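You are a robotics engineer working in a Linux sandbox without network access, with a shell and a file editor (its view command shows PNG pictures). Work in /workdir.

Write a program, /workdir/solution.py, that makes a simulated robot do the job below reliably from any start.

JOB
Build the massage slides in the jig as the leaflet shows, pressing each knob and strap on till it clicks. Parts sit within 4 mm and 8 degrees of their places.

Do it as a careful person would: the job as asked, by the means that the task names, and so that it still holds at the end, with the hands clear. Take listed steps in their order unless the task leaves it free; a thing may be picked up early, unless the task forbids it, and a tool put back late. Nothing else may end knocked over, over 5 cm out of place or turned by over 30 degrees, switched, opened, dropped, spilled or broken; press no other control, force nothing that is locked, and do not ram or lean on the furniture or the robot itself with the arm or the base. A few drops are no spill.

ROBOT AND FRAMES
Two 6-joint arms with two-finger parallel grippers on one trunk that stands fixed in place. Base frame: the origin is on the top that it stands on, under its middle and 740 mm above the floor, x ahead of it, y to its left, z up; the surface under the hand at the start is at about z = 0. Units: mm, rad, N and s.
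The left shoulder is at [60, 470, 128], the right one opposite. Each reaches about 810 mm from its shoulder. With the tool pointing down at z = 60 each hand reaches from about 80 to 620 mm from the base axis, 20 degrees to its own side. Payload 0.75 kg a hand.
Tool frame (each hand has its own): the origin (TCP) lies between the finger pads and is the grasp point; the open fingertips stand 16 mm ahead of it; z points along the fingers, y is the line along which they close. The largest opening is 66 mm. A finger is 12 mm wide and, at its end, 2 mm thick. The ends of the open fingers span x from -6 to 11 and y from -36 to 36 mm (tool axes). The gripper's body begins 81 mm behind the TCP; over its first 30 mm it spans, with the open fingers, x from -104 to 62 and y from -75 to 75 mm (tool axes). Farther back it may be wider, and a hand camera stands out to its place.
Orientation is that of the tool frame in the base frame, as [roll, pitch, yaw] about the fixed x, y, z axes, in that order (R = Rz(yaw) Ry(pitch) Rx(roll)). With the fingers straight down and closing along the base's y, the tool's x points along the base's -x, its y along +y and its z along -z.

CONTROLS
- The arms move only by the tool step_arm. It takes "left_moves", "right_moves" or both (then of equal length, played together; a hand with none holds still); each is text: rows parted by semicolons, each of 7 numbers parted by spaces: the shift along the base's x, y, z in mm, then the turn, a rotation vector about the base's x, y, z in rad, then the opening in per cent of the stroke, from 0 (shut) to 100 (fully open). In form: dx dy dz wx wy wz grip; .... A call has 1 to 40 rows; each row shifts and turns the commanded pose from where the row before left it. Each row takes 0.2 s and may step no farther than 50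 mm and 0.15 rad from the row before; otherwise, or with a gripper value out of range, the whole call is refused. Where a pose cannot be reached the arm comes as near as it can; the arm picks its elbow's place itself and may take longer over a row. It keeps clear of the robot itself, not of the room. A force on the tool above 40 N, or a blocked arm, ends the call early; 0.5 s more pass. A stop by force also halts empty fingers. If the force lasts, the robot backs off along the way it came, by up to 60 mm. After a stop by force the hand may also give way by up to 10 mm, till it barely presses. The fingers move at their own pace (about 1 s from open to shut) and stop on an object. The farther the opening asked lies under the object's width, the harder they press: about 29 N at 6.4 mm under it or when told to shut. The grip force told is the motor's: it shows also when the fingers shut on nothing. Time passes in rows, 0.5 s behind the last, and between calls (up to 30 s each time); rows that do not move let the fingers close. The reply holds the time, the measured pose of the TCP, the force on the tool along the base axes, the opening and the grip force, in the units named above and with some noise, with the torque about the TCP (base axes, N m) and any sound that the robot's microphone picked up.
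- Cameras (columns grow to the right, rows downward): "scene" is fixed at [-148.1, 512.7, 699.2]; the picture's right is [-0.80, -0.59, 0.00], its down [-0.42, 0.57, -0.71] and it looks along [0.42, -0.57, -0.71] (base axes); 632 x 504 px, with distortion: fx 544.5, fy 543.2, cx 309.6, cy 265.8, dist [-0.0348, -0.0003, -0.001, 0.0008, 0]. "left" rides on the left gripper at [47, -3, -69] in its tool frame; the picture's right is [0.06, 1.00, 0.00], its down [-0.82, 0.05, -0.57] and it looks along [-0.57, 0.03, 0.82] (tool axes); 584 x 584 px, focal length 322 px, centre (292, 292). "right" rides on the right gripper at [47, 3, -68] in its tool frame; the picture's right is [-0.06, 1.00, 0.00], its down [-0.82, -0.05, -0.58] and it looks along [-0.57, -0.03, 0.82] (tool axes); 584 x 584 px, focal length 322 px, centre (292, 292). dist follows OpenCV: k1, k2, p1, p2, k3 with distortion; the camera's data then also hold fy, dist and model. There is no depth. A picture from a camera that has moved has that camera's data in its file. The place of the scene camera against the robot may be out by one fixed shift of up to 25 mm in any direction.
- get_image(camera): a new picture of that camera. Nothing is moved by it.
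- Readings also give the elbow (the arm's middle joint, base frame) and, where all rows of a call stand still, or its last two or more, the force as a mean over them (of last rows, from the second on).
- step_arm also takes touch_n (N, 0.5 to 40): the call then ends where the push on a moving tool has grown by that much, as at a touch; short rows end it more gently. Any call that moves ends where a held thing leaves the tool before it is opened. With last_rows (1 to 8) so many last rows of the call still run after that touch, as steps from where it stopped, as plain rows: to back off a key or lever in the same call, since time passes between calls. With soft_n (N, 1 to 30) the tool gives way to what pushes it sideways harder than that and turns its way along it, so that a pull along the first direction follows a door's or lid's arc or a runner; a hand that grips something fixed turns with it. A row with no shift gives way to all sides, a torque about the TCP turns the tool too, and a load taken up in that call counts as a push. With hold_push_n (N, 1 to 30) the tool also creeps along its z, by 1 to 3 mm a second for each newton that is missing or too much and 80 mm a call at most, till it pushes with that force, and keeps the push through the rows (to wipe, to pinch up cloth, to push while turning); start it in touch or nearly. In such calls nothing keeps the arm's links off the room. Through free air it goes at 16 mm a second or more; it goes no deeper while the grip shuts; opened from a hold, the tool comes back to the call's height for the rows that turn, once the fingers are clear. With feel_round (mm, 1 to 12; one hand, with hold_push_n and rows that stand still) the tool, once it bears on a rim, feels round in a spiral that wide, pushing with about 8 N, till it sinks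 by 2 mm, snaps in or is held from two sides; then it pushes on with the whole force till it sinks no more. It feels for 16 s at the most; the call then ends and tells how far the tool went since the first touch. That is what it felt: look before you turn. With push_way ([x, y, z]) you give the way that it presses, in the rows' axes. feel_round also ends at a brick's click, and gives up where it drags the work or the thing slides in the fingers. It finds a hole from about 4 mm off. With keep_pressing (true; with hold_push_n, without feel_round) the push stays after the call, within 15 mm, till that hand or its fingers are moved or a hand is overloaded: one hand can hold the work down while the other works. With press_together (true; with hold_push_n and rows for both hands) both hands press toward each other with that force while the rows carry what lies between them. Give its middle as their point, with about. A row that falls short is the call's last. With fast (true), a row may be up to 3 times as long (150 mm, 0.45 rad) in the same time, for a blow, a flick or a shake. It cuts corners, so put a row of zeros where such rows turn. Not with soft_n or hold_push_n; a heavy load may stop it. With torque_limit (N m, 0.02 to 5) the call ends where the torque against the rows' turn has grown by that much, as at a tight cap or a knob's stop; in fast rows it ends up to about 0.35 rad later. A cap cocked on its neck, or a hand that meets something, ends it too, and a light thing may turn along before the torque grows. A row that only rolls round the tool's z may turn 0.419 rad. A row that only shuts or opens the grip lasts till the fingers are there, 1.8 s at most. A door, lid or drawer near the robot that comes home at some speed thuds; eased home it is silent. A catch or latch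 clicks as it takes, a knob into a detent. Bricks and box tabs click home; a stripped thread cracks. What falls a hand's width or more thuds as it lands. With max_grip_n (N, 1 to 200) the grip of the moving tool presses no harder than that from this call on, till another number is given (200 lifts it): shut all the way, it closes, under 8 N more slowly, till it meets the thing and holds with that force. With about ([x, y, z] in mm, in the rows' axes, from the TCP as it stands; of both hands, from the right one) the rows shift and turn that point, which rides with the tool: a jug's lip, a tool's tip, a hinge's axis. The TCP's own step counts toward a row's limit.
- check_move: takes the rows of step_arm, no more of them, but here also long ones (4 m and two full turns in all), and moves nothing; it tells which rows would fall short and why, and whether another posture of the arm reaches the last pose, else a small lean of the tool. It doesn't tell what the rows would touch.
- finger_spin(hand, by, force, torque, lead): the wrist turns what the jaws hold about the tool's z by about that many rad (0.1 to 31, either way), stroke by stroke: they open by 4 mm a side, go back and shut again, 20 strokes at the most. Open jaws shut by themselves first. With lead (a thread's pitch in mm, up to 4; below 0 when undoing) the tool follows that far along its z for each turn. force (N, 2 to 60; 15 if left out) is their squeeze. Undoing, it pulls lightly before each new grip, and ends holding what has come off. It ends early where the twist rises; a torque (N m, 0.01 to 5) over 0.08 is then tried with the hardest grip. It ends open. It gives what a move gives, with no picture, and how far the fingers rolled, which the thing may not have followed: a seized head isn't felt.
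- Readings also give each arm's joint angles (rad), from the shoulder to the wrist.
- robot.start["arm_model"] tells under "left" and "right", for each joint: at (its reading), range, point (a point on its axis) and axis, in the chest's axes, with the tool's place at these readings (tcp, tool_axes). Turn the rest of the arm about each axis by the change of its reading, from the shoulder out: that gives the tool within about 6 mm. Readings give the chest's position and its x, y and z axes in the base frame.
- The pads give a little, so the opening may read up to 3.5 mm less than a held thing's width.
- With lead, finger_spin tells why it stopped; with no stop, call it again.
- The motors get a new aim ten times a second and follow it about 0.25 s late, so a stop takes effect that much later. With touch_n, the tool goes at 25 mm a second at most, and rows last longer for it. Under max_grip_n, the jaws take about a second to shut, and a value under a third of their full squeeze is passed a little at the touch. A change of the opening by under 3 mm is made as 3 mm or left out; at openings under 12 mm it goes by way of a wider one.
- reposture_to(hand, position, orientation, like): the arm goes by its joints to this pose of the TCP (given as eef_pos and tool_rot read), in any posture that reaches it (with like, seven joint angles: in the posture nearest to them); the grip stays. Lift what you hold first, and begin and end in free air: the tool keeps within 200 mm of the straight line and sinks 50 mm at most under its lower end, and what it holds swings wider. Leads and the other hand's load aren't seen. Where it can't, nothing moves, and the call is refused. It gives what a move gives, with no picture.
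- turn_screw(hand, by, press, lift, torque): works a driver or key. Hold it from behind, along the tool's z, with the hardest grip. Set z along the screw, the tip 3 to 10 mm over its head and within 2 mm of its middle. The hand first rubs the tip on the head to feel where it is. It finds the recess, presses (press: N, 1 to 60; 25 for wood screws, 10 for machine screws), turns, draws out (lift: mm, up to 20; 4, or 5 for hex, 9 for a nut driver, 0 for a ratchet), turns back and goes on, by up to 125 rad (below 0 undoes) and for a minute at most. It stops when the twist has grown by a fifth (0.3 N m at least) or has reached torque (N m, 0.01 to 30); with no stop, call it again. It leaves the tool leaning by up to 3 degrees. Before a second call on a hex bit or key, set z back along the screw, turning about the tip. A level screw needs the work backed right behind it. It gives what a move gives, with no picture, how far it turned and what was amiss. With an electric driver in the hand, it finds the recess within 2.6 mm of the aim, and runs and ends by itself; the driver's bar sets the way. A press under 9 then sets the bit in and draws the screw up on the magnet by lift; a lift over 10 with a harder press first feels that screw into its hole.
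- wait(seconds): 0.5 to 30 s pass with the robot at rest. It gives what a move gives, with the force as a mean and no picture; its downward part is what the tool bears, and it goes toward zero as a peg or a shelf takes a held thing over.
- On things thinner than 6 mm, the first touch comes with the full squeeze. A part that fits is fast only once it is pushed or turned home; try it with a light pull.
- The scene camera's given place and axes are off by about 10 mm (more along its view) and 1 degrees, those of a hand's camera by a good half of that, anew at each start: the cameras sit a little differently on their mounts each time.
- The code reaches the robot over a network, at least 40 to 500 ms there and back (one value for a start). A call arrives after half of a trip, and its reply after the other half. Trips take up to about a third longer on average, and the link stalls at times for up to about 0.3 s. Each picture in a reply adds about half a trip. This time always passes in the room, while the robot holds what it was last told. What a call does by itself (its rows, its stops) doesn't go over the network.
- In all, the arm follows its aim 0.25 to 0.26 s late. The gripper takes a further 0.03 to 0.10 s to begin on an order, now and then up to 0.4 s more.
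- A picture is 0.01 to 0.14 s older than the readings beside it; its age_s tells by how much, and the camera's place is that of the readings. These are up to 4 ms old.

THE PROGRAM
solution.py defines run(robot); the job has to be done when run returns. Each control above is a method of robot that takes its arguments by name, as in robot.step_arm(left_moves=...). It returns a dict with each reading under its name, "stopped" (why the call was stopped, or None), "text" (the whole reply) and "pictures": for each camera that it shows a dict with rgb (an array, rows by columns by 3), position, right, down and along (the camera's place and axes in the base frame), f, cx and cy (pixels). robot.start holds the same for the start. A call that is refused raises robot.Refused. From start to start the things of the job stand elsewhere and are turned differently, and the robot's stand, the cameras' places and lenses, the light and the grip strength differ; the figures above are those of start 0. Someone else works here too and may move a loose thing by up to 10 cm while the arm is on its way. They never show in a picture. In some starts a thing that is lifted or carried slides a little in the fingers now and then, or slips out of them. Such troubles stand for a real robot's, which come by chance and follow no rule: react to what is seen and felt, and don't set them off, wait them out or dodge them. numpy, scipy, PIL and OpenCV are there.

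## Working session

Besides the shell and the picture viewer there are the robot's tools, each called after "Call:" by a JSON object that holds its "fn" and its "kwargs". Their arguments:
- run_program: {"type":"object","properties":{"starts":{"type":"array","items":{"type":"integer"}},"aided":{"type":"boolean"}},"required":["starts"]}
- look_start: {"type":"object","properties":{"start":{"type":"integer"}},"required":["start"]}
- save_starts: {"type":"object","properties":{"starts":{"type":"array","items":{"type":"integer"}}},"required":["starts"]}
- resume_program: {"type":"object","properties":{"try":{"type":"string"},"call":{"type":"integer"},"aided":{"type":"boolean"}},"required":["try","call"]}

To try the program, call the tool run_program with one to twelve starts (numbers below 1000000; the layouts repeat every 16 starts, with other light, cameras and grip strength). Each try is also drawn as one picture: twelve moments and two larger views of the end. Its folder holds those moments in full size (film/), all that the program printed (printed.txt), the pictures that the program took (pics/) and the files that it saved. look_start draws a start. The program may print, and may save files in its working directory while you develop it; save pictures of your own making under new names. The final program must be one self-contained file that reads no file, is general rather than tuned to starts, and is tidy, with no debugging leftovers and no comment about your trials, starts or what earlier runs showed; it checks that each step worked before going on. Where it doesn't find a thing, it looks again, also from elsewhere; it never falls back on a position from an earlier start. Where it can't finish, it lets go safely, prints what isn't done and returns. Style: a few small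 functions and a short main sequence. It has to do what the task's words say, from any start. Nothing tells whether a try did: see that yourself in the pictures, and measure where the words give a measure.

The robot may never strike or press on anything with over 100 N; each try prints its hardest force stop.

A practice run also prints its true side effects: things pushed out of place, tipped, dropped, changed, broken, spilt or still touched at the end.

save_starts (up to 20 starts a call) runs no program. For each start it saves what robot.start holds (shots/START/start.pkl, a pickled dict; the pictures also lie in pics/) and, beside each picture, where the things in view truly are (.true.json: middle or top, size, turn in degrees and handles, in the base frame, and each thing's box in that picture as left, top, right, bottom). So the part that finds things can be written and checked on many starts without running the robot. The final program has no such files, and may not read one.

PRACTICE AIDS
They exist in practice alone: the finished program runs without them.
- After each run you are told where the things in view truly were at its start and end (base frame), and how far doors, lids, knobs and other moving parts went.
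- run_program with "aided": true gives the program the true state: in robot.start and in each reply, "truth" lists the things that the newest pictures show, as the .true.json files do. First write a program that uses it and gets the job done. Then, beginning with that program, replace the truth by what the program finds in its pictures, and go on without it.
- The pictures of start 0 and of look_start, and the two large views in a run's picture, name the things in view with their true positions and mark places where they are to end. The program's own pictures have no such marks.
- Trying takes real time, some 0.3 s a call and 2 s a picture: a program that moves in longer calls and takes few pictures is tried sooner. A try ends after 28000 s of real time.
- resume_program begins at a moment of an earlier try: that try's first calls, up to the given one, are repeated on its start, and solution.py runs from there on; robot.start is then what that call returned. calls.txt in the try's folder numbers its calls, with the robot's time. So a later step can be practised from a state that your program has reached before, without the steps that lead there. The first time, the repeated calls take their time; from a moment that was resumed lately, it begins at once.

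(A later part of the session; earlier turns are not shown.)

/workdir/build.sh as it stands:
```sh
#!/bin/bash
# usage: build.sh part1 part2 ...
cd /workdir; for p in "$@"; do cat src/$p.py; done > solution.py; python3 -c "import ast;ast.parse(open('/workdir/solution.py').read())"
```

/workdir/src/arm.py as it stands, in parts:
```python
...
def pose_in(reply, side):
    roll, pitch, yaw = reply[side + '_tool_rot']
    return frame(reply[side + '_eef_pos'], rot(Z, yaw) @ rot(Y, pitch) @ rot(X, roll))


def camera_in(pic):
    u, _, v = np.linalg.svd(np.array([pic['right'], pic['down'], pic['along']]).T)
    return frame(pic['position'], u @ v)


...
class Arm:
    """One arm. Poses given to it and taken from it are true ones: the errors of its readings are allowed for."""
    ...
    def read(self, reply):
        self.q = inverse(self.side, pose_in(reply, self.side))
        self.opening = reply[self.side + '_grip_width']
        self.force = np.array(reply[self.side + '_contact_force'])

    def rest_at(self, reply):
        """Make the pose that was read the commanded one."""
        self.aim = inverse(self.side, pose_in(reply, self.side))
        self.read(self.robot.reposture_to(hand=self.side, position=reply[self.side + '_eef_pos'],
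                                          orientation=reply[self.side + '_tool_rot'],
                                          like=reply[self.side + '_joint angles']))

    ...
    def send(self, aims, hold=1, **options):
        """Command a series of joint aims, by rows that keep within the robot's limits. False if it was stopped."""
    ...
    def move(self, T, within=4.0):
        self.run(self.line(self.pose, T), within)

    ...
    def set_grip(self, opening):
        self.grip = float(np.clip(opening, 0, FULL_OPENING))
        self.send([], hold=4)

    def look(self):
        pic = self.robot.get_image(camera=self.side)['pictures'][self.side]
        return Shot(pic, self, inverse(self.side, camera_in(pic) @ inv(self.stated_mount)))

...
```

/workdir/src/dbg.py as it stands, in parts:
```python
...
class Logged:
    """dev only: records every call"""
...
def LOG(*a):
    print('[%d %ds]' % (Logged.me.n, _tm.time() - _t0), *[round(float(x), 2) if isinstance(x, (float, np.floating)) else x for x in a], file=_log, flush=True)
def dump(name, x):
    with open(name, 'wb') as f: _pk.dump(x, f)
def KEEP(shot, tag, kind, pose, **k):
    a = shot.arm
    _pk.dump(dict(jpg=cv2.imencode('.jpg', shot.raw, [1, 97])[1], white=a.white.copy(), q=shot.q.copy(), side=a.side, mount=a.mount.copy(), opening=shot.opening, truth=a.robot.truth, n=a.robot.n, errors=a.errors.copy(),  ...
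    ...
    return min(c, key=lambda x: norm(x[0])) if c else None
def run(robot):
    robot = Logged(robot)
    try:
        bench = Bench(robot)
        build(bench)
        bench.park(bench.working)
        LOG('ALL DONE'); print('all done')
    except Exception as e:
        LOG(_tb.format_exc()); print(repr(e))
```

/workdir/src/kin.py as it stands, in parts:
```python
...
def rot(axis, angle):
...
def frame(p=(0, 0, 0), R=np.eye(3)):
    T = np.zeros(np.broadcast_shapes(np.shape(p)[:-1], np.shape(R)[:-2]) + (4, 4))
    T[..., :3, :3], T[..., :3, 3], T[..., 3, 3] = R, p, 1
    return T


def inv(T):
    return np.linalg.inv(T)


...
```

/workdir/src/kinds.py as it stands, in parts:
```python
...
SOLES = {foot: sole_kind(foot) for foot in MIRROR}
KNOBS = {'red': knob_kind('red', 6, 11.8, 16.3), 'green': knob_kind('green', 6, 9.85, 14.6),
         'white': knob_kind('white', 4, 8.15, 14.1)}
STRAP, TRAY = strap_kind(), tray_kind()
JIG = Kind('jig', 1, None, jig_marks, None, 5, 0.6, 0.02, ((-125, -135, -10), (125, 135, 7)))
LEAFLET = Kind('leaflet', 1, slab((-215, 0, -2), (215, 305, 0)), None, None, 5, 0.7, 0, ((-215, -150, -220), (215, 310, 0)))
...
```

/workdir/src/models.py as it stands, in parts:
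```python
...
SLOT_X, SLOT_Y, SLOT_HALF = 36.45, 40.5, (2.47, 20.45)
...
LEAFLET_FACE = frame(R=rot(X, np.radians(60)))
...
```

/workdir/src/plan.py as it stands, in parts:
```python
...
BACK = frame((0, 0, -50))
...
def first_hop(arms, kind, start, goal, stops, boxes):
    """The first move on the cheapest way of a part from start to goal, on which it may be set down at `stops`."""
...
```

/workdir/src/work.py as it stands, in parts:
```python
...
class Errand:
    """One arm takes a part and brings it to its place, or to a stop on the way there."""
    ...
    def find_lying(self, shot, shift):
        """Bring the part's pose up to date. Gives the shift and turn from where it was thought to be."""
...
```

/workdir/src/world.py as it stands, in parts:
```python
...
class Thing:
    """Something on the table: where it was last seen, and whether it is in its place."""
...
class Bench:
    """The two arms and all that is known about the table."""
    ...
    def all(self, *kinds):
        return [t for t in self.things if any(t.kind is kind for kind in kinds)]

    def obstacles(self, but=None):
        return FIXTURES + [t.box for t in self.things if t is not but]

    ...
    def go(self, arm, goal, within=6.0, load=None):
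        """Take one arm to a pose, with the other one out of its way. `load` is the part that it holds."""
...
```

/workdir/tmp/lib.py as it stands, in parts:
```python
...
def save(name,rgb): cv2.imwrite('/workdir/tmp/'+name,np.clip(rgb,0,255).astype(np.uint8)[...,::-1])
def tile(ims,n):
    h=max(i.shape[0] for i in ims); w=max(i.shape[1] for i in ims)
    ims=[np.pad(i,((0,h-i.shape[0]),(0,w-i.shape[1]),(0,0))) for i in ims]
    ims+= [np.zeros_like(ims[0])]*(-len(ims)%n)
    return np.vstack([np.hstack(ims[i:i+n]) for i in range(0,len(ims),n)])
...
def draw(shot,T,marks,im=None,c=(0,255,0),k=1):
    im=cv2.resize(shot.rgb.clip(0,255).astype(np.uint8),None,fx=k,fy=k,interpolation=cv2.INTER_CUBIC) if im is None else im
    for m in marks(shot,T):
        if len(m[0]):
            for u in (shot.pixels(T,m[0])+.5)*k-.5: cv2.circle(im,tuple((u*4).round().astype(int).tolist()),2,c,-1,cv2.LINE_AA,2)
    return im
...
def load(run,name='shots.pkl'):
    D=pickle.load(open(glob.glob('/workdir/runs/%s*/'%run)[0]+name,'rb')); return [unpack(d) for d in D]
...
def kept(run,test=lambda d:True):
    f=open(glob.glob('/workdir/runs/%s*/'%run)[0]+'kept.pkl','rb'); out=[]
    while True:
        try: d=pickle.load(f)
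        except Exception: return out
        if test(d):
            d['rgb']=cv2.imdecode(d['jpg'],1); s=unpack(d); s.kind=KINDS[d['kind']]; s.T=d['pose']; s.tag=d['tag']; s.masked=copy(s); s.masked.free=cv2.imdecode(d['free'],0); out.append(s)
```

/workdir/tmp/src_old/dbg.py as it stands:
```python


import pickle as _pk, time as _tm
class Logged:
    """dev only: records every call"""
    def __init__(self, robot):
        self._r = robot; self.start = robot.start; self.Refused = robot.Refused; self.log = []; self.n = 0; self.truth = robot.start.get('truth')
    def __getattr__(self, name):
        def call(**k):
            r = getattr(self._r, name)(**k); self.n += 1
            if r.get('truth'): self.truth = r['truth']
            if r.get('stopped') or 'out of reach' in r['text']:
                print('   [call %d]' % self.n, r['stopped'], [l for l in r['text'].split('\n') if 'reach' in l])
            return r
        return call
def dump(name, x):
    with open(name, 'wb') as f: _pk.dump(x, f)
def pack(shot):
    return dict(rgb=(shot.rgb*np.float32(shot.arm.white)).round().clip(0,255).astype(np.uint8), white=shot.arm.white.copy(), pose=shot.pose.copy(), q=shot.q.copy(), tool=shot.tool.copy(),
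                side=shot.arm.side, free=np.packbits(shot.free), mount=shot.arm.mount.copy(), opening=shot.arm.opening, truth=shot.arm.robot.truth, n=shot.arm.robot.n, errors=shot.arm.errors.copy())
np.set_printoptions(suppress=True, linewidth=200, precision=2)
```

```bash
cd /workdir; sed -n 1,150p runs/015*/log.txt | cut -c1-200
```

```text
[33 44s]   calibration 12 0.89 0.31
[33 48s]   found right sole [ 272.18 -388.16    8.89] 0.74 312 truth (array([-0.18, -1.84,  6.11]), 0)
[33 52s]   found left sole [351.09 447.85  11.42] 0.79 410 truth (array([-1.09,  2.15,  3.58]), 0)
[47 73s]   calibration 17 2.58 0.58
[47 73s] calibrated right jig 5 8 [323.32  -1.94] [ 0.06 -0.36  0.08 -1.23 -0.41 -0.36] [-0.85  0.5   0.26] [ 0.08 -0.07 -0.03]
[57 87s]   calibration 18 2.43 0.58
[57 87s] calibrated right right sole 3 9 [323.14  -1.85] [ 0.08 -0.45 -0.02 -1.23 -0.35 -0.34] [-0.78  0.48 -0.11] [ 0.07 -0.06 -0.02]
[71 107s]   calibration 22 2.35 0.62
[71 107s] calibrated left jig 5 9 [322.45  -1.31] [-0.2  -0.12 -0.49  0.01 -0.35 -1.15] [-0.01 -0.61  0.59] [ 0.23  0.08 -0.08]
[80 119s]   calibration 25 2.33 0.64
[80 119s] calibrated left left sole 3 12 [322.04  -0.96] [-0.19  0.21 -0.15  0.03 -0.47 -1.12] [-0.32 -0.73  1.7 ] [ 0.28  0.16 -0.08]
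[80 126s]   found right sole [ 272.54 -391.51   10.38] 0.99 487 truth (array([-0.54,  1.51,  4.62]), 0)
[80 132s]   found left sole [351.67 447.55  11.27] 1.0 514 truth (array([-1.67,  2.45,  3.73]), 0)
[80 133s]   found tray [ 326.14 -210.16    2.54] 1.0 65 truth None
[80 133s]   found tray [218.62 207.25   2.32] 0.97 63 truth None
[80 166s]   found strap [485.62 272.46  22.98] 0.99 250 truth (array([-3.62, -6.46,  3.02]), 90)
[80 166s]   found strap [ 590.74 -294.94   20.23] 1.0 211 truth None
[80 166s]   hunt ['red knob', 'green knob', 'white knob'] [ 326.14 -210.16    2.54]
[83 175s]   found red knob [ 308.34 -223.63   12.09] 1.0 74 truth (array([-2.34, -0.37, -0.09]), 0)
[83 175s]   found red knob [ 405.29 -181.17   12.24] 0.96 75 truth None
[83 175s]   found red knob [ 356.3  -226.11   12.23] 0.92 68 truth (array([-2.3 ,  0.11, -0.23]), 0)
[83 175s]   found green knob [ 358.16 -178.4    11.29] 0.99 72 truth (array([-50.16,   2.4 ,  -0.29]), 0)
[83 175s]   found green knob [ 310.57 -176.31   11.5 ] 0.83 60 truth (array([-2.57,  0.31, -0.5 ]), 0)
[83 175s]   found green knob [ 262.9  -173.77   11.39] 0.78 56 truth (array([-1.9 ,  0.77, -0.39]), 0)
[83 176s]   found white knob [ 260.43 -221.53   11.5 ] 1.0 52 truth (array([-2.43,  0.53, -0.5 ]), 0)
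[83 176s]   found white knob [ 403.15 -228.67   11.8 ] 0.95 53 truth None
[83 176s]   hunt ['red knob', 'green knob', 'white knob'] [218.62 207.25   2.32]
[86 181s]   found red knob [247.86 173.21  10.44] 0.96 75 truth (array([-1.86,  1.79,  1.56]), 0)
[86 181s]   found red knob [299.29 217.47  10.52] 0.94 73 truth (array([-1.29,  1.53,  1.48]), 0)
[86 181s]   found red knob [152.3  180.8   10.95] 0.66 49 truth (array([-2.3 ,  1.2 ,  1.05]), 0)
[86 181s]   found green knob [295.5  169.66  10.16] 1.0 70 truth (array([-1.5 ,  1.34,  0.84]), 0)
[86 181s]   found green knob [203.69 224.55  10.08] 0.89 64 truth (array([-1.69,  1.45,  0.92]), 0)
[86 181s]   found green knob [200.   176.9   10.22] 0.85 61 truth (array([-2.  ,  1.1 ,  0.78]), 0)
[86 181s]   found white knob [251.38 221.17  10.53] 0.95 53 truth (array([-1.38,  1.83,  0.47]), 0)
[86 181s]   found white knob [155.83 228.28  10.23] 0.96 50 truth (array([-1.83,  1.72,  0.77]), 0)
[86 181s]   plan right sole 0 cost 0.5 0.23 grip (np.int64(1), np.int64(0)) to 1 [321.96 -56.36  32.  ] -90.08
[91 188s]   lying right sole 0.93 456 [ 1.09  0.59  0.05  0.   -0.   -0.  ] truth (array([-0.5 ,  0.24,  4.57]), 0)
[96 190s]   gripped 44.7 [-2.5  0.1  6.1] [ 0.17  0.32  1.15 -0.   -0.   -0.  ]
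[98 191s]   held 0.81 376 [ 0.05  3.62 -1.88  0.   -0.    0.01] [-43.12   0.4    5.38] open 44.7
[101 198s]   held 0.81 377 [-0.01  0.13 -0.14 -0.   -0.    0.  ] [-43.25   0.41   5.53] open 44.7
[101 198s]   base 0.66 40 [-0.28  1.08  0.26  0.   -0.    0.  ]
[104 201s]   held 0.82 382 [-0.01 -0.04  0.   -0.   -0.    0.  ] [-43.21   0.43   5.52] open 44.7
[104 201s]   base 0.68 28 [-0.49 -0.33 -0.94 -0.    0.    0.  ]
[105 201s]    down 10 [-0.8   0.66 10.89] [-0.6  0.8  1.9]
[106 202s]    down 7.5 [-0.14 -0.48  6.99] [-0.1  1.2  1.1]
[107 203s]    down 4 [ 0.18 -1.11  4.18] [0.8 0.1 0.6]
[108 203s]    down 0 [ 0.55 -0.32  0.87] [0.4 0.6 2.1]
[109 204s]    down -3 [ 1.05  0.1  -0.49] [-0.6 -2.5  4.7]
[112 206s]   lying right sole 0.94 457 [-0.61 -0.81 -0.55 -0.   -0.    0.  ] truth (array([-3.18,  0.02,  4.33]), 0)
[112 206s]   seated 0.82 160 [-0.81 -0.96 -0.9   0.   -0.    0.  ]
[112 206s]   plan left sole 0 cost 0.54 0.21 grip (np.int64(0), np.int64(0)) to 1 [322.64  55.16  31.42] -89.79
[119 214s]   lying left sole 0.94 462 [ 0.94  0.68 -0.37 -0.01  0.    0.  ] truth (array([-1.61,  1.37,  4.09]), 0)
[123 216s]   gripped 44.7 [4.  0.4 4.4] [-0.74  0.47  0.83 -0.    0.   -0.01]
[125 218s]   held 0.79 370 [-0.28  2.93 -2.08 -0.   -0.   -0.01] [-42.17  -0.67   5.53] open 44.7
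[128 224s]   held 0.18 86 [ 0.51  4.43 -2.01  0.01  0.02 -0.01] [-46.59  -1.24   7.55] open 45.0
[128 224s] TROUBLE the left sole does not sit well in the fingers
[132 231s]    down 15 [ 0.11 -0.01 16.19] [1.  0.7 3. ]
[133 232s]    down 8 [-0.59  0.15  9.01] [ 2.  -0.9  4. ]
[134 233s]    down 3 [-0.4  -0.13  3.5 ] [ 1.9 -1.2  3.2]
[135 233s]    down 0 [-0.4   0.44  0.56] [ 0.5 -1.7  9.1]
[138 235s]   plan left sole 0 cost 0.54 0.21 grip (np.int64(0), np.int64(0)) to 1 [322.64  55.16  31.42] -89.79
[140 236s]   lying left sole 0.94 463 [-0.57 -1.23 -0.99 -0.01  0.01  0.  ] truth (array([-2.05,  1.21,  4.16]), 0)
[143 238s]   gripped 44.7 [-3.3  0.3  2.6] [-0.28 -0.37  0.65 -0.   -0.   -0.  ]
[145 240s]   held 0.81 380 [ 0.5   2.41 -1.03  0.   -0.   -0.  ] [-42.3   -0.39   5.07] open 44.7
[147 245s]   held 0.84 397 [ 0.01  0.02 -0.09 -0.    0.   -0.  ] [-42.31  -0.4    5.16] open 44.7
[147 245s]   base 1.0 24 [ 0.83 -0.29  0.46  0.   -0.   -0.  ]
[149 247s]   held 0.82 388 [ 0.01 -0.04  0.01 -0.    0.   -0.  ] [-42.28  -0.41   5.15] open 44.7
[149 247s]   base 1.0 27 [ 0.71 -0.17 -0.13  0.01 -0.   -0.  ]
[150 248s]    down 10 [ 2.63  0.23 10.03] [ 1.1 -1.8  1.9]
[151 248s]    down 7.5 [ 0.33 -0.25  6.8 ] [ 1.3 -1.2  0.4]
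[152 249s]    down 4 [-0.17  0.63  4.45] [ 1.1 -2.2  2.2]
[153 250s]    down 0 [-0.36  0.32  2.15] [ 1.7 -0.3  1.8]
[154 250s]    down -3 [ 0.66 -0.28  0.9 ] [ 0.8 -1.2  8.4]
[157 252s]   lying left sole 0.92 455 [ 0.64 -1.68  1.17 -0.02 -0.   -0.  ] truth (array([-2.65,  1.17,  4.64]), 1)
[157 252s]   seated 0.94 122 [ 0.63 -1.54  1.1  -0.02  0.    0.  ]
[157 252s]   plan red knob 0 cost 0.01 0.04 grip (np.int64(1), np.int64(0)) to 1 [227.74 -55.53  31.18] -89.7
[163 259s]   lying red knob 0.77 57 [-0.24  0.09 -0.26 -0.   -0.    0.  ] truth (array([-2.09, -0.45,  0.18]), 0)
[167 262s]   gripped 22.8 [-4.7 -3.3  0.7] [ 0.05 -0.1   1.17  0.    0.01  0.  ]
[169 263s]   held 1.0 44 [ 0.07 -0.54 -1.05 -0.    0.   -0.  ] [ 2.33  0.01 19.01] open 22.8
[171 266s]   held 0.93 41 [ 1.21  0.8  -1.94  0.   -0.    0.  ] [ 0.91 -0.27 20.95] open 22.8
[171 266s]   base 1.0 96 [-1.05 -1.13 -0.06 -0.   -0.    0.  ]
[174 267s]   held 0.98 42 [-1.59 -1.06  2.56 -0.    0.    0.  ] [ 2.78  0.09 18.39] open 22.8
[174 267s]   base 1.0 75 [ 0.14  0.14 -0.37 -0.   -0.    0.  ]
[175 268s]    down 9.5 [ 0.32 -0.71 10.48] [-1.8 -3.5  1.1]
[176 268s]    down 7.5 [-0.81 -0.3   6.25] [-1.5 -2.3  0.5]
[177 269s]    down 4.5 [0.3  0.02 5.65] [-0.8 -0.8  2.1]
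[178 270s]    down 2.33 [-0.29  0.13  4.85] [-1.2  1.4  5.4]
[179 270s]    down 0 [-0.25  0.02  1.04] [0.1 1.1 5.5]
[180 271s]    push [-0.3   0.01  0.86] [ 0.4  1.5 11.5]
[181 272s]    push [-0.3   0.01  0.76] [ 1.1  4.5 17.2]
[182 272s]    said: ['heard: snap']
[182 272s]    push [-0.75  0.02 -0.24] [ 0.1  3.  23. ]
[184 274s]    said: ["right hand out of reach, approached as far as the arm can: row 1 (row 1: the arm can't take that pose from this posture; short by 0.0 mm and 0.052 rad)"]
[187 275s] DONE red knob 0
[187 275s]   plan red knob 0 cost 0.03 0.03 grip (np.int64(1), np.int64(0)) to 1 [363.62 -36.82  29.87] -89.58
[189 277s]   lying red knob 0.77 57 [-0.46  0.02 -0.84 -0.   -0.   -0.  ] truth (array([-1.83,  0.09,  0.61]), 0)
[196 280s]   gripped 22.8 [2.  2.2 0.5] [ 1.06  0.07 -0.03  0.    0.   -0.  ]
[198 281s]   held 1.0 44 [-0.09 -0.29 -1.24 -0.    0.   -0.  ] [ 1.72  0.02 20.16] open 22.8
[200 285s]   held 0.93 41 [ 0.61  0.78 -0.57 -0.   -0.   -0.  ] [ 0.74  0.14 20.73] open 22.8
[200 285s]   base 1.0 250 [ 1.01  0.52 -0.28  0.01 -0.   -0.  ]
[202 286s]   held 0.95 42 [-0.99 -1.09  1.25 -0.    0.   -0.  ] [ 2.22  0.07 19.48] open 22.8
[202 286s]   base 1.0 230 [ 0.1   0.09 -0.17  0.    0.   -0.  ]
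[203 287s]    down 9.5 [-0.36 -0.4   9.15] [-0.2  0.9  1.9]
[204 287s]    down 7.5 [ 0.03 -0.31  7.65] [-0.8 -0.5  1.2]
[205 288s]    down 4.5 [0.33 0.22 5.95] [-1.8 -0.2  3.8]
[206 288s]    down 2.33 [0.18 0.44 5.43] [-0.4 -0.2  3.9]
[207 289s]    down 0 [-0.62 -0.29  1.25] [1.5 1.8 5.9]
[208 290s]    push [-0.65 -0.24  0.85] [ 1.9  5.3 15.7]
[209 291s]    push [-0.68 -0.22  0.85] [ 0.7  2.7 16.1]
[210 292s]    said: ['heard: snap']
[210 292s]    push [-0.9  -0.35  0.16] [-5.6 -6.5 15.9]
[212 293s]    said: ["right hand out of reach, approached as far as the arm can: row 1 (row 1: the arm can't take that pose from this posture; short by 0.0 mm and 0.052 rad)"]
[215 295s] DONE red knob 1
[215 295s]   plan red knob 0 cost 0.03 0.03 grip (np.int64(1), np.int64(0)) to 1 [405.31 -38.97  29.56] -89.82
[217 296s]   lying red knob 0.74 55 [ 0.84  0.16 -1.03 -0.   -0.    0.  ] truth None
[221 298s]   gripped 22.8 [1.  1.7 7.4] [-0.21  0.35  0.13  0.    0.    0.  ]
[223 300s]   held 1.0 44 [ 0.02  0.12 -1.16  0.   -0.    0.  ] [ 2.65 -0.05 20.43] open 22.8
[226 304s]   held 0.98 43 [ 0.79  0.62 -1.49  0.   -0.    0.  ] [ 1.65 -0.16 21.92] open 22.8
[226 304s]   base 0.98 172 [ 0.47  0.67 -0.11  0.   -0.    0.  ]
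[228 305s]   held 1.0 43 [ 0.36  0.28 -0.58  0.   -0.   -0.  ] [ 1.2  -0.21 22.51] open 22.8
[228 305s]   base 0.99 165 [-0.11  0.04  0.01 -0.    0.   -0.  ]
[229 306s]    down 9.5 [ 0.02 -0.04  9.38] [ 8.9 11.5  0.4]
[230 307s]    down 7.5 [-0.78 -0.08  5.57] [0.3 1.5 3. ]
[231 307s]    down 4.5 [-0.49  0.4   3.27] [1.4 2.9 2.5]
[232 308s]    down 2.33 [ 1.03 -0.25  2.95] [ 2.8  4.3 -3.5]
[233 308s]    down 0 [ 1.65 -0.36  3.47] [6.8 7.4 0. ]
[234 309s]    push [ 0.4  -0.44  0.76] [6.3 8.  1.1]
[235 310s]    push [ 0.21 -1.66 -1.52] [6.1 6.7 1.5]
[236 311s]    push [ 0.11 -1.76 -1.62] [6.  8.6 5. ]
[237 312s]    push [ 0.04 -1.72 -1.71] [1.5 0.8 5.2]
[238 313s]    push [-0.02 -1.78 -1.81] [-0.4 -1.   8.2]
[239 317s]    said: ['the right tool went since the first touch: [0.5, 0.2, -2.2]', 'heard: snap', 'stopped in row 5 (right hand): it sank and bears again, or is held from two sides; the commanded pos
[239 317s]    felt [ 0.04 -1.78 -3.83] [6.1 8.3 6.7]
[244 320s] DONE red knob 2
[244 320s]   plan red knob 0 cost 0.62 0.03 grip (np.int64(0), np.int64(0)) to 1 [226.35  53.99  33.98] -90.08
[250 327s]   lying red knob 0.77 57 [-0.09 -0.22 -1.41 -0.   -0.   -0.  ] truth (array([-2.21,  1.42,  2.46]), 0)
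[254 329s]   gripped 22.2 [ 1.8 -2.2  9.4] [ 1.06 -0.06  0.5  -0.    0.    0.  ]
[256 331s]   held 1.0 42 [-0.69  0.25  1.25  0.   -0.   -0.  ] [ 2.06  0.01 17.77] open 22.2
[258 334s]   held 0.93 39 [ 0.11  0.02 -0.11  0.    0.   -0.  ] [ 2.05  0.12 17.88] open 22.2
[258 334s]   base 1.0 98 [-0.05 -0.94  0.14 -0.    0.   -0.  ]
[262 336s]   held 1.0 42 [-0.29  0.4   0.68  0.    0.    0.  ] [ 2.51 -0.06 17.19] open 22.2
[262 336s]   base 1.0 74 [ 0.03 -0.03 -0.42 -0.    0.   -0.  ]
[263 337s]    down 9.5 [0.03 1.61 7.13] [-0.4  2.2  1.4]
[264 338s]    down 7.5 [-0.28  1.62  6.43] [-2.8  7.  -0.2]
[265 338s]    down 4.5 [ 0.3  -0.78  5.64] [ 0.3 -0.3  4.6]
[266 339s]    down 2.33 [ 0.72 -0.44  2.24] [1.6 0.6 3.4]
[267 340s]    down 0 [ 0.74 -0.08  1.03] [ 2.4 -0.2  9.3]
[268 340s]    push [ 0.82  0.43 -2.97] [0.4 3.4 6.8]
[269 341s]    push [ 0.84  0.35 -3.07] [-0.6  4.1 11.1]
[270 342s]    push [ 0.76  0.26 -3.27] [ 0.9  1.8 15.3]
```

```bash
cd /workdir; sed -n 150,479p runs/015*/log.txt | grep -v "out of reach\|lying\|plan\|gripped\| base " | cut -c1-150 | sed 's/\[\([0-9]*\) [0-9]*s\]/\1/' | awk '{$1=$1};1' | tail -n 140
```

```text
540 down 7.5 [ 0.06 -0.3 7.5 ] [0.7 0.6 3.2]
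541 down 4.5 [ 0.4 -0.17 4.8 ] [ 0.1 -0.3 3.7]
542 down 2.33 [-0.43 -0.37 1.21] [0.8 3.1 2.7]
543 down 0 [-0.33 -0.27 1.01] [-5.4 -6.8 2.4]
544 push [-0.23 -0.07 0.8 ] [-3.6 -5.5 8.6]
545 push [-0.13 0.03 0.7 ] [-0.2 1.9 15.7]
546 said: ['heard: snap']
546 push [-0.54 0.03 -0.3 ] [ 0.6 4. 20.3]
552 DONE white knob 0
562 held 0.96 25 [-0.08 -0.13 -1.47 0. -0. 0. ] [ 2.11 0. 21.33] open 14.7
564 held 0.96 25 [-0. 0.02 0.07 0. -0. -0. ] [ 2.1 0.02 21.26] open 14.7
568 held 0.96 25 [-0.11 -0.04 0.16 0. -0. -0. ] [ 2.21 0.04 21.1 ] open 14.7
569 down 9.5 [-1.14 -1.02 8.07] [0.4 0.7 2.4]
570 down 7.5 [0.21 0.91 5.84] [-7.4 -7. -1.1]
571 down 4.5 [ 0.09 -0.19 5.86] [ 8.7 9.6 -0.1]
572 down 2.33 [0.12 0.52 1.25] [0.8 2.3 1.6]
573 down 0 [0.12 0.52 1.05] [1.8 2. 8. ]
574 push [0.17 0.68 0.85] [-1.1 -1. 12. ]
575 push [0.04 0.71 0.84] [ 0.3 1.3 12.8]
576 said: ['heard: snap']
576 push [-0.19 0.47 -0.26] [ 1.4 1.8 16.7]
580 DONE white knob 1
595 held 1.0 25 [-0.74 0.87 1.04 0. 0. -0. ] [ 4.69 -0.06 18.34] open 14.7
599 held 1.0 25 [ 0.01 -0. -0.08 -0. -0. 0. ] [ 4.69 -0.06 18.43] open 14.7
607 held 1.0 25 [-0.04 0.05 0.1 -0. 0. 0. ] [ 4.76 -0.07 18.32] open 14.7
608 down 9.5 [-1.04 0.44 6.94] [ 0.4 -0.2 2.1]
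609 down 7.5 [-0.44 0.98 6.04] [-2.1 2. 0.5]
610 down 4.5 [-0.31 0.79 4.83] [ 1.2 -4. 3.1]
611 down 2.33 [-0.31 0.99 4.43] [ 0.3 -2.2 3. ]
612 down 0 [-0.37 1.05 2.02] [ 1.1 -3.1 6.1]
613 push [-0.37 1.14 1.82] [-0.6 0.5 11.1]
614 said: ['heard: snap']
614 push [0.14 0.92 1.12] [ 3.7 -5. 17.9]
618 DONE white knob 2
629 held 1.0 25 [-0.21 -0.32 1.26 0. 0. -0. ] [ 3.23 -0.04 17.7 ] open 15.0
632 held 1.0 25 [-0.24 0.12 0.52 0. 0. 0. ] [ 3.48 -0.13 17.18] open 15.0
634 held 1.0 25 [-0.12 0.07 0.32 0. 0. -0. ] [ 3.61 -0.16 16.86] open 15.0
635 down 9.5 [-1.11 -0.64 8.33] [-1.6 2.2 2.4]
636 down 7.5 [ 0.87 -0.49 9.03] [ 4.9 -6.6 -2.1]
637 down 4.5 [ 1.94 -0.89 7.82] [ 7.5 -8.6 1. ]
638 down 2.33 [ 2.42 -1.18 7.42] [ 3.8 -4.5 15.6]
639 down 0 [ 2.53 -1.42 7.42] [ 6.2 -6.2 15.8]
640 push [ 2.33 -1.42 7.32] [ 2.1 -2.8 17.1]
641 said: ['the left tool went since the first touch: [-1.8, 1.8, -7.6]', 'heard: snap', 'stopped in row 5 (left hand): it sank and bears ag
641 felt [ 0.27 0.28 -0.28] [ 1.9 -2.5 0.5]
645 DONE white knob 3
661 held 0.98 49 [ 0.19 1.02 0.9 -0. -0.01 0. ] [ 8.75 -37.21 24.74] open 3.6
666 held 0.53 28 [-0.71 0.88 -1.71 0.03 0.02 0.01] [ 6.89 -36.5 25.27] open 3.6
666 TROUBLE the strap does not sit well in the fingers
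671 down 15 [ 0.53 1.4 15.38] [1.6 0.7 1.5]
672 down 8 [0.11 0.31 9.1 ] [2.9 0.3 5.1]
673 down 3 [0.47 0.52 8.49] [-3.7 -0.2 7.3]
674 down 0 [-0.11 2.15 6.7 ] [0.4 0.4 8.7]
689 held 1.0 53 [-1.06 -0.18 -0.26 -0.01 0.01 -0. ] [ 9.4 -36.94 25.47] open 3.6
694 held 0.7 37 [-0.07 1.26 0.71 0.01 0.01 0.02] [ 9.04 -36.87 24.07] open 3.6
695 down 15 [ 1.41 -0.53 15.24] [-0.1 1.7 1.8]
696 down 8 [ 0.88 -0.99 8.56] [0.9 2.4 2.9]
697 down 3 [-0.22 -0.12 3.02] [1.2 0.6 3.3]
698 down 0 [-0.23 0.17 0.41] [0.4 1.2 2.2]
699 down -2 [-0.34 0.26 -0.59] [0.5 0.7 7.4]
709 TROUBLE the fingers shut beside the strap
712 hunt ['strap'] [ 190.16 -363.71 0. ]
714 found strap [ 190.56 -362.58 34.92] 0.99 193 truth None
721 TROUBLE the fingers shut beside the strap
724 hunt ['strap'] [ 190.28 -363.18 0. ]
726 hunt ['strap'] [ 190.28 -363.18 0. ]
728 hunt ['strap'] [ 250. -420.9 0. ]
730 hunt ['strap'] [ 100. -420.9 0. ]
732 hunt ['strap'] [ 250. -240.9 0. ]
734 hunt ['strap'] [ 100. -240.9 0. ]
736 hunt ['strap'] [ 400. -420.9 0. ]
738 hunt ['strap'] [ 400. -240.9 0. ]
740 hunt ['strap'] [ 250. -600.9 0. ]
743 hunt ['strap'] [ 100. -600.9 0. ]
745 hunt ['strap'] [250. -60.9 0. ]
748 hunt ['strap'] [100. -60.9 0. ]
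750 hunt ['strap'] [ 400. -600.9 0. ]
752 hunt ['strap'] [ 550. -420.9 0. ]
754 hunt ['strap'] [400. -60.9 0. ]
756 hunt ['strap'] [ 550. -240.9 0. ]
758 hunt ['strap'] [ 550. -600.9 0. ]
760 hunt ['strap'] [550. -60.9 0. ]
762 hunt ['strap'] [250. 119.1 0. ]
764 hunt ['strap'] [100. 119.1 0. ]
769 hunt ['strap'] [400. 119.1 0. ]
771 hunt ['strap'] [550. 119.1 0. ]
773 hunt ['strap'] [250. 299.1 0. ]
776 hunt ['strap'] [100. 299.1 0. ]
778 hunt ['strap'] [400. 299.1 0. ]
781 hunt ['strap'] [550. 299.1 0. ]
783 hunt ['strap'] [250. 479.1 0. ]
786 hunt ['strap'] [100. 479.1 0. ]
788 hunt ['strap'] [400. 479.1 0. ]
790 hunt ['strap'] [550. 479.1 0. ]
792 hunt ['strap'] [ 190.28 -363.18 0. ]
796 hunt ['strap'] [ 190.28 -363.18 0. ]
798 hunt ['strap'] [ 250. -420.9 0. ]
800 hunt ['strap'] [ 100. -420.9 0. ]
802 hunt ['strap'] [ 250. -240.9 0. ]
804 hunt ['strap'] [ 100. -240.9 0. ]
806 hunt ['strap'] [ 400. -420.9 0. ]
808 hunt ['strap'] [ 400. -240.9 0. ]
810 hunt ['strap'] [ 250. -600.9 0. ]
813 hunt ['strap'] [ 100. -600.9 0. ]
815 hunt ['strap'] [250. -60.9 0. ]
818 hunt ['strap'] [100. -60.9 0. ]
820 hunt ['strap'] [ 400. -600.9 0. ]
823 hunt ['strap'] [ 550. -420.9 0. ]
825 hunt ['strap'] [400. -60.9 0. ]
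827 hunt ['strap'] [ 550. -240.9 0. ]
829 hunt ['strap'] [ 550. -600.9 0. ]
831 hunt ['strap'] [550. -60.9 0. ]
833 hunt ['strap'] [250. 119.1 0. ]
835 hunt ['strap'] [100. 119.1 0. ]
840 hunt ['strap'] [400. 119.1 0. ]
842 hunt ['strap'] [550. 119.1 0. ]
844 hunt ['strap'] [250. 299.1 0. ]
847 hunt ['strap'] [100. 299.1 0. ]
849 hunt ['strap'] [400. 299.1 0. ]
851 hunt ['strap'] [550. 299.1 0. ]
853 hunt ['strap'] [250. 479.1 0. ]
856 hunt ['strap'] [100. 479.1 0. ]
858 hunt ['strap'] [400. 479.1 0. ]
861 hunt ['strap'] [550. 479.1 0. ]
863 Traceback (most recent call last):
File "solution.py", line 1303, in run
build(bench)
~~~~~^^^^^^^
File "solution.py", line 1267, in build
install(bench, kind, sole, seat, [s.pose @ T for s, T in seats[i + 1:]])
~~~~~~~^^^^^^^^^^^^^^^^^^^^^^^^^^^^^^^^^^^^^^^^^^^^^^^^^^^^^^^^^^^^^^^^^
File "solution.py", line 1241, in install
thing = choose(bench, kind, base.pose @ seat, later)
File "solution.py", line 1232, in choose
bench.hunt([kind], np.array([[place for k, place in bench.misses if k is kind][-1] * (1, 1, 0)]))
~~~~~~~~~~^^^^^^^^^^^^^^^^^^^^^^^^^^^^^^^^^^^^^^^^^^^^^^^^^^^^^^^^^^^^^^^^^^^^^^^^^^^^^^^^^^^^^^^
File "solution.py", line 975, in hunt
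raise Trouble('a %s was not found' % missing[0].name)
<run_path>.Trouble: a strap was not found
```

View /workdir/start0/pics/000_scene.png

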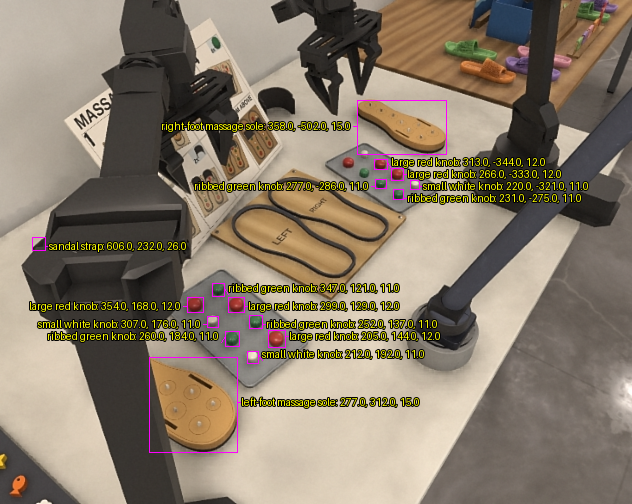

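```bash
cd /workdir; grep -n "^\[\(69[0-9]\|70[0-9]\|71[0-4]\) " runs/015*/log.txt | cut -c1-220; sed -n 698,712p runs/015*/calls.txt | cut -c1-200; grep -n "plan strap" runs/015*/log.txt | cut -c1-200; ls runs/015*
```

```text
387:[694 682s]   held 0.7 37 [-0.07  1.26  0.71  0.01  0.01  0.02] [  9.04 -36.87  24.07] open 3.6
388:[695 682s]    down 15 [ 1.41 -0.53 15.24] [-0.1  1.7  1.8]
389:[696 683s]    down 8 [ 0.88 -0.99  8.56] [0.9 2.4 2.9]
390:[697 684s]    down 3 [-0.22 -0.12  3.02] [1.2 0.6 3.3]
391:[698 684s]    down 0 [-0.23  0.17  0.41] [0.4 1.2 2.2]
392:[699 685s]    down -2 [-0.34  0.26 -0.59] [0.5 0.7 7.4]
393:[702 686s]   lying strap 0.92 164 [ 1.13 -0.33 -0.61  0.    0.   -0.  ] truth None
394:[702 686s]   plan strap 0 cost 0.25 0.14 grip (np.int64(1), np.int64(0)) to 1 [363.81 -56.83  29.6 ] -90.4
395:[706 690s]   lying strap 1.0 154 [ 1.64 -1.74  1.95 -0.01 -0.04 -0.  ] truth None
396:[709 691s]   gripped 23.1 [0.3 0.5 6.4] [-0.16 -0.03 -0.47 -0.   -0.   -0.  ]
397:[709 691s] TROUBLE the fingers shut beside the strap
398:[712 694s]   hunt ['strap'] [ 190.16 -363.71    0.  ]
399:[714 696s]   found strap [ 190.56 -362.58   34.92] 0.99 193 truth None
400:[714 696s]   plan strap 0 cost 0.25 0.14 grip (np.int64(1), np.int64(0)) to 1 [363.81 -56.83  29.6 ] -90.4
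698 1551.5 s step_arm
699 1552.8 s step_arm
700 1555.6 s step_arm
701 1557.7 s step_arm
702 1558.1 s get_image
703 1566.2 s step_arm
704 1567.4 s step_arm
705 1568.7 s step_arm
706 1569.0 s get_image
707 1571.0 s step_arm
708 1572.5 s step_arm
709 1574.8 s step_arm
710 1578.3 s step_arm
711 1580.6 s step_arm
712 1580.9 s get_image
371:[645 625s]   plan strap 0 cost inf inf grip (np.int64(0), np.int64(0)) to 1 [363.81 -56.83  29.6 ] -90.4
372:[645 629s]   plan strap 700 cost 1.76 6.41 grip (np.int64(1), np.int64(46)) to 531 [ 190.  -360.9   13. ] -30.0
382:[677 663s]   plan strap 0 cost inf inf grip (np.int64(0), np.int64(0)) to 1 [363.81 -56.83  29.6 ] -90.4
383:[677 667s]   plan strap 700 cost 1.76 6.41 grip (np.int64(1), np.int64(46)) to 188 [ 190.  -360.9   13. ] -30.0
394:[702 686s]   plan strap 0 cost 0.25 0.14 grip (np.int64(1), np.int64(0)) to 1 [363.81 -56.83  29.6 ] -90.4
400:[714 696s]   plan strap 0 cost 0.25 0.14 grip (np.int64(1), np.int64(0)) to 1 [363.81 -56.83  29.6 ] -90.4
calls.txt
film
film.png
kept.pkl
log.txt
pics
printed.txt
solution.py
```

```bash
cd /workdir
python3 - <<'E'
import re
s=open('src/dbg.py').read()
s=s[:s.index('def run(robot):')]+'''_states = open('states.pkl', 'wb')
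def STATE(bench, job):
    _pk.dump(dict(n=Logged.me.n, job=job, arms=[{k: v for k, v in vars(a).items() if k not in ('robot', 'sightings')} for a in bench.arms],
                  things=[(t.kind.name, t.pose, t.placed) for t in bench.things], working=bench.working and bench.working.side), _states); _states.flush()
def restored(robot):
    import base64, zlib
    d = _pk.loads(zlib.decompress(base64.b64decode(SAVED)))
    kinds = {k.name: k for k in [*SOLES.values(), *KNOBS.values(), STRAP, JIG, TRAY, LEAFLET]}
    init, Arm.__init__ = Arm.__init__, lambda *a: None
    bench = Bench(robot); Arm.__init__ = init
    for a, v in zip(bench.arms, d['arms']):
        vars(a).update(v); a.robot = robot; a.sightings = []
        if v.get('aim') is None: a.rest_at(robot.start)
    for name, pose, placed in d['things']:
        bench.things.append(Thing(kinds[name], pose)); bench.things[-1].placed = placed
    bench.jig = bench.all(JIG)[0]; bench.working = {a.side: a for a in bench.arms}.get(d['working'])
    robot.n += d['n']
    return bench, d['job']
'''
open('src/dbg.py','w').write(s)
E
cd tmp; cat > mk015.py <<'E'
from lib import *
import base64,zlib
f=open('/workdir/runs/015_start9/kept.pkl','rb'); D=[]
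while True:
    try: d=pickle.load(f); d.pop('jpg'); d.pop('free'); D.append(d)
    except Exception: break
D=[d for d in D if d['n']<=702]
def stated(side):
    st=pickle.load(open('/workdir/shots/9/start.pkl','rb')) if glob.glob('/workdir/shots/9/start.pkl') else None
    return st
print(glob.glob('/workdir/shots/*'))
st=stated('left')
arms=[]
for side in ('left','right'):
    d=[d for d in D if d['side']==side][-1]
    arms.append(dict(side=side,errors=d['errors'],sag=np.zeros(6),white=d['white'],grip=66.,heard='',mount=d['mount'],stated_mount=inv(pose_in(st,side))@camera_in(st['pictures'][side])))
things=[('jig',frame((322.04,-.96,10),rot(Z,np.radians(-90))),False),('leaflet',frame((500,0,0),rot(Z,-np.pi/2))@LEAFLET_FACE,False)]
for k in SOLES.values(): things.append((k.name,[d for d in D if d['kind']==k.name and d['tag']=='base'][-1]['pose'],True))
for d in D:
    if d['tag']=='seated': things.append((d['kind'],d['pose'],True))
things.append(('strap',[d for d in D if d['kind']=='strap' and d['tag']=='lying'][-1]['pose'],False))
print(len(things))
S=dict(n=702,job=18,arms=arms,things=things,working='right')
open('/workdir/src/cfg.py','w').write('SKIP = 0\nSAVED = %r\n'%base64.b64encode(zlib.compress(pickle.dumps(S))).decode())
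E
python3 mk015.py; cd ..; cat > src/exp6.py <<'E'
def run(robot):
    robot = Logged(robot)
    try:
        bench, job = restored(robot)
        thing = bench.all(STRAP)[0]; sole = bench.all(SOLES['right'])[0]; seat = frame((0, SLOT_Y, 0))
        hop = first_hop(bench.arms, STRAP, thing.pose, sole.pose @ seat, [], bench.obstacles(thing))
        e = Errand(bench, thing, hop); arm = e.arm
        bench.go(arm, thing.pose @ hop.local @ BACK, 3)
        e.find_lying(arm.look(), 8)
        arm.move(thing.pose @ hop.local @ frame((0, 0, -22)), 2)
        arm.move(thing.pose @ hop.local, 1.2)
        KEEP(arm.look(), 'sq', STRAP, thing.pose)
        for w in (52, 49, 46, 42, 38, 33, 26, 0, 40, 46):
            arm.set_grip(w); arm.send([], hold=4)
            LOG('asked', w, arm.opening, robot.last['right_gripper_force'], arm.force)
            KEEP(arm.look(), 'sq', STRAP, thing.pose)
    except Exception as e:
        LOG(_tb.format_exc()); print(repr(e))
E
./build.sh kin vis models arm kinds calib plan world work dbg cfg exp6
```

```text
['/workdir/shots/3', '/workdir/shots/8', '/workdir/shots/5', '/workdir/shots/21', '/workdir/shots/9', '/workdir/shots/2', '/workdir/shots/1005', '/workdir/shots/11', '/workdir/shots/13', '/workdir/shots/6', '/workdir/shots/14', '/workdir/shots/7', '/workdir/shots/0', '/workdir/shots/10', '/workdir/shots/15', '/workdir/shots/37', '/workdir/shots/12', '/workdir/shots/16', '/workdir/shots/4', '/workdir/shots/1']
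21
```

Call:
{"fn": "resume_program", "kwargs": {"try": "015_start9", "call": 702, "aided": true}}

```text
start 9: the program ran to its end; ended at 1618 s after 39 calls; force stops 0; side effects: massage right strap is still touched; picture: runs/016_start9/film.png
truly, at the start (base frame, mm): left-foot massage sole middle [350.0, 450.0, 15.0], turned 58.0 degrees; right-foot massage sole middle [272.0, -390.0, 15.0], turned 63.0 degrees; large red knob middle [246.0, 175.0, 12.0], turned -94.0 degrees; ribbed green knob middle [294.0, 171.0, 11.0], turned -94.0 degrees; small white knob middle [250.0, 223.0, 11.0], turned -94.0 degrees; ribbed green knob middle [202.0, 226.0, 11.0], turned -94.0 degrees; large red knob middle [150.0, 182.0, 12.0], turned -94.0 degrees; ribbed green knob middle [198.0, 178.0, 11.0], turned -94.0 degrees; large red knob middle [298.0, 219.0, 12.0], turned -94.0 degrees; small white knob middle [154.0, 230.0, 11.0], turned -94.0 degrees; sandal strap middle [482.0, 266.0, 26.0], turned 173.0 degrees; large red knob middle [354.0, -226.0, 12.0], turned -93.0 degrees; ribbed green knob middle [261.0, -173.0, 11.0], turned -93.0 degrees; small white knob middle [258.0, -221.0, 11.0], turned -93.0 degrees; ribbed green knob middle [308.0, -176.0, 11.0], turned -93.0 degrees; large red knob middle [306.0, -224.0, 12.0], turned -93.0 degrees
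truly, at the end (base frame, mm): left-foot massage sole middle [319.0, 56.0, 24.0], turned -90.0 degrees; right-foot massage sole middle [320.0, -56.0, 24.0], turned -91.0 degrees; large red knob middle [362.0, 39.0, 39.0], turned -94.0 degrees; ribbed green knob middle [362.0, 73.0, 39.0], turned -154.0 degrees; small white knob middle [399.0, 74.0, 38.0], turned -95.0 degrees; ribbed green knob middle [328.0, 60.0, 39.0], turned -95.0 degrees; large red knob middle [225.0, 56.0, 39.0], turned -79.0 degrees; ribbed green knob middle [261.0, 56.0, 39.0], turned -80.0 degrees; large red knob middle [403.0, 40.0, 39.0], turned -95.0 degrees; small white knob middle [295.0, 52.0, 38.0], turned -79.0 degrees; sandal strap middle [481.0, 262.0, 26.0], turned 172.0 degrees; large red knob middle [363.0, -40.0, 39.0], turned -78.0 degrees; ribbed green knob middle [262.0, -56.0, 39.0], turned -110.0 degrees; small white knob middle [296.0, -52.0, 38.0], turned -94.0 degrees; ribbed green knob middle [329.0, -60.0, 39.0], turned -78.0 degrees; large red knob middle [226.0, -56.0, 39.0], turned -78.0 degrees
```

```bash
cd /workdir; cat runs/016*/log.txt | cut -c1-200; cd tmp; cat > a.py <<'E'
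from lib import *
S=kept('016',lambda d:d['tag']=='sq'); ims=[]
for s in [S[i] for i in (0,2,4,6,8,10)]:
    im=draw(s,s.T,s.kind.marks); cv2.putText(im,'%d %.1f'%(s.n,s.opening),(5,20),0,0.7,(0,0,255),2); ims.append(im)
save('m.png',tile(ims,3))
E
python3 a.py
```

```text
[704 534s]   plan strap 0 cost 0.25 0.14 grip (np.int64(1), np.int64(0)) to 1 [363.81 -56.83  29.6 ] -90.4
[708 537s]   lying strap 1.0 154 [ 1.38 -1.7   1.68 -0.01 -0.04 -0.  ] truth None
[713 540s] asked 52 51.9 0.4 [-1.4 -1.4  1.4]
[716 543s] asked 49 48.9 0.5 [ 0.8 -0.5  2.1]
[719 545s] asked 46 46.2 0.1 [-1.  -0.5  0.4]
[722 547s] asked 42 41.7 0.2 [2.6 1.  2.1]
[725 550s] asked 38 36.3 1.3 [ 0.4 -1.7  0.7]
[728 553s] asked 33 31.8 3.1 [-1.3 -0.2  3. ]
[731 555s] asked 26 27.0 5.7 [0.7 0.6 1.2]
[734 557s] asked 0 23.1 32.6 [-1.3  0.1  3.6]
[737 560s] asked 40 40.2 0.3 [-1.1  0.4 -0.5]
[740 562s] asked 46 46.5 1.0 [ 1.2 -1.   0.9]
```

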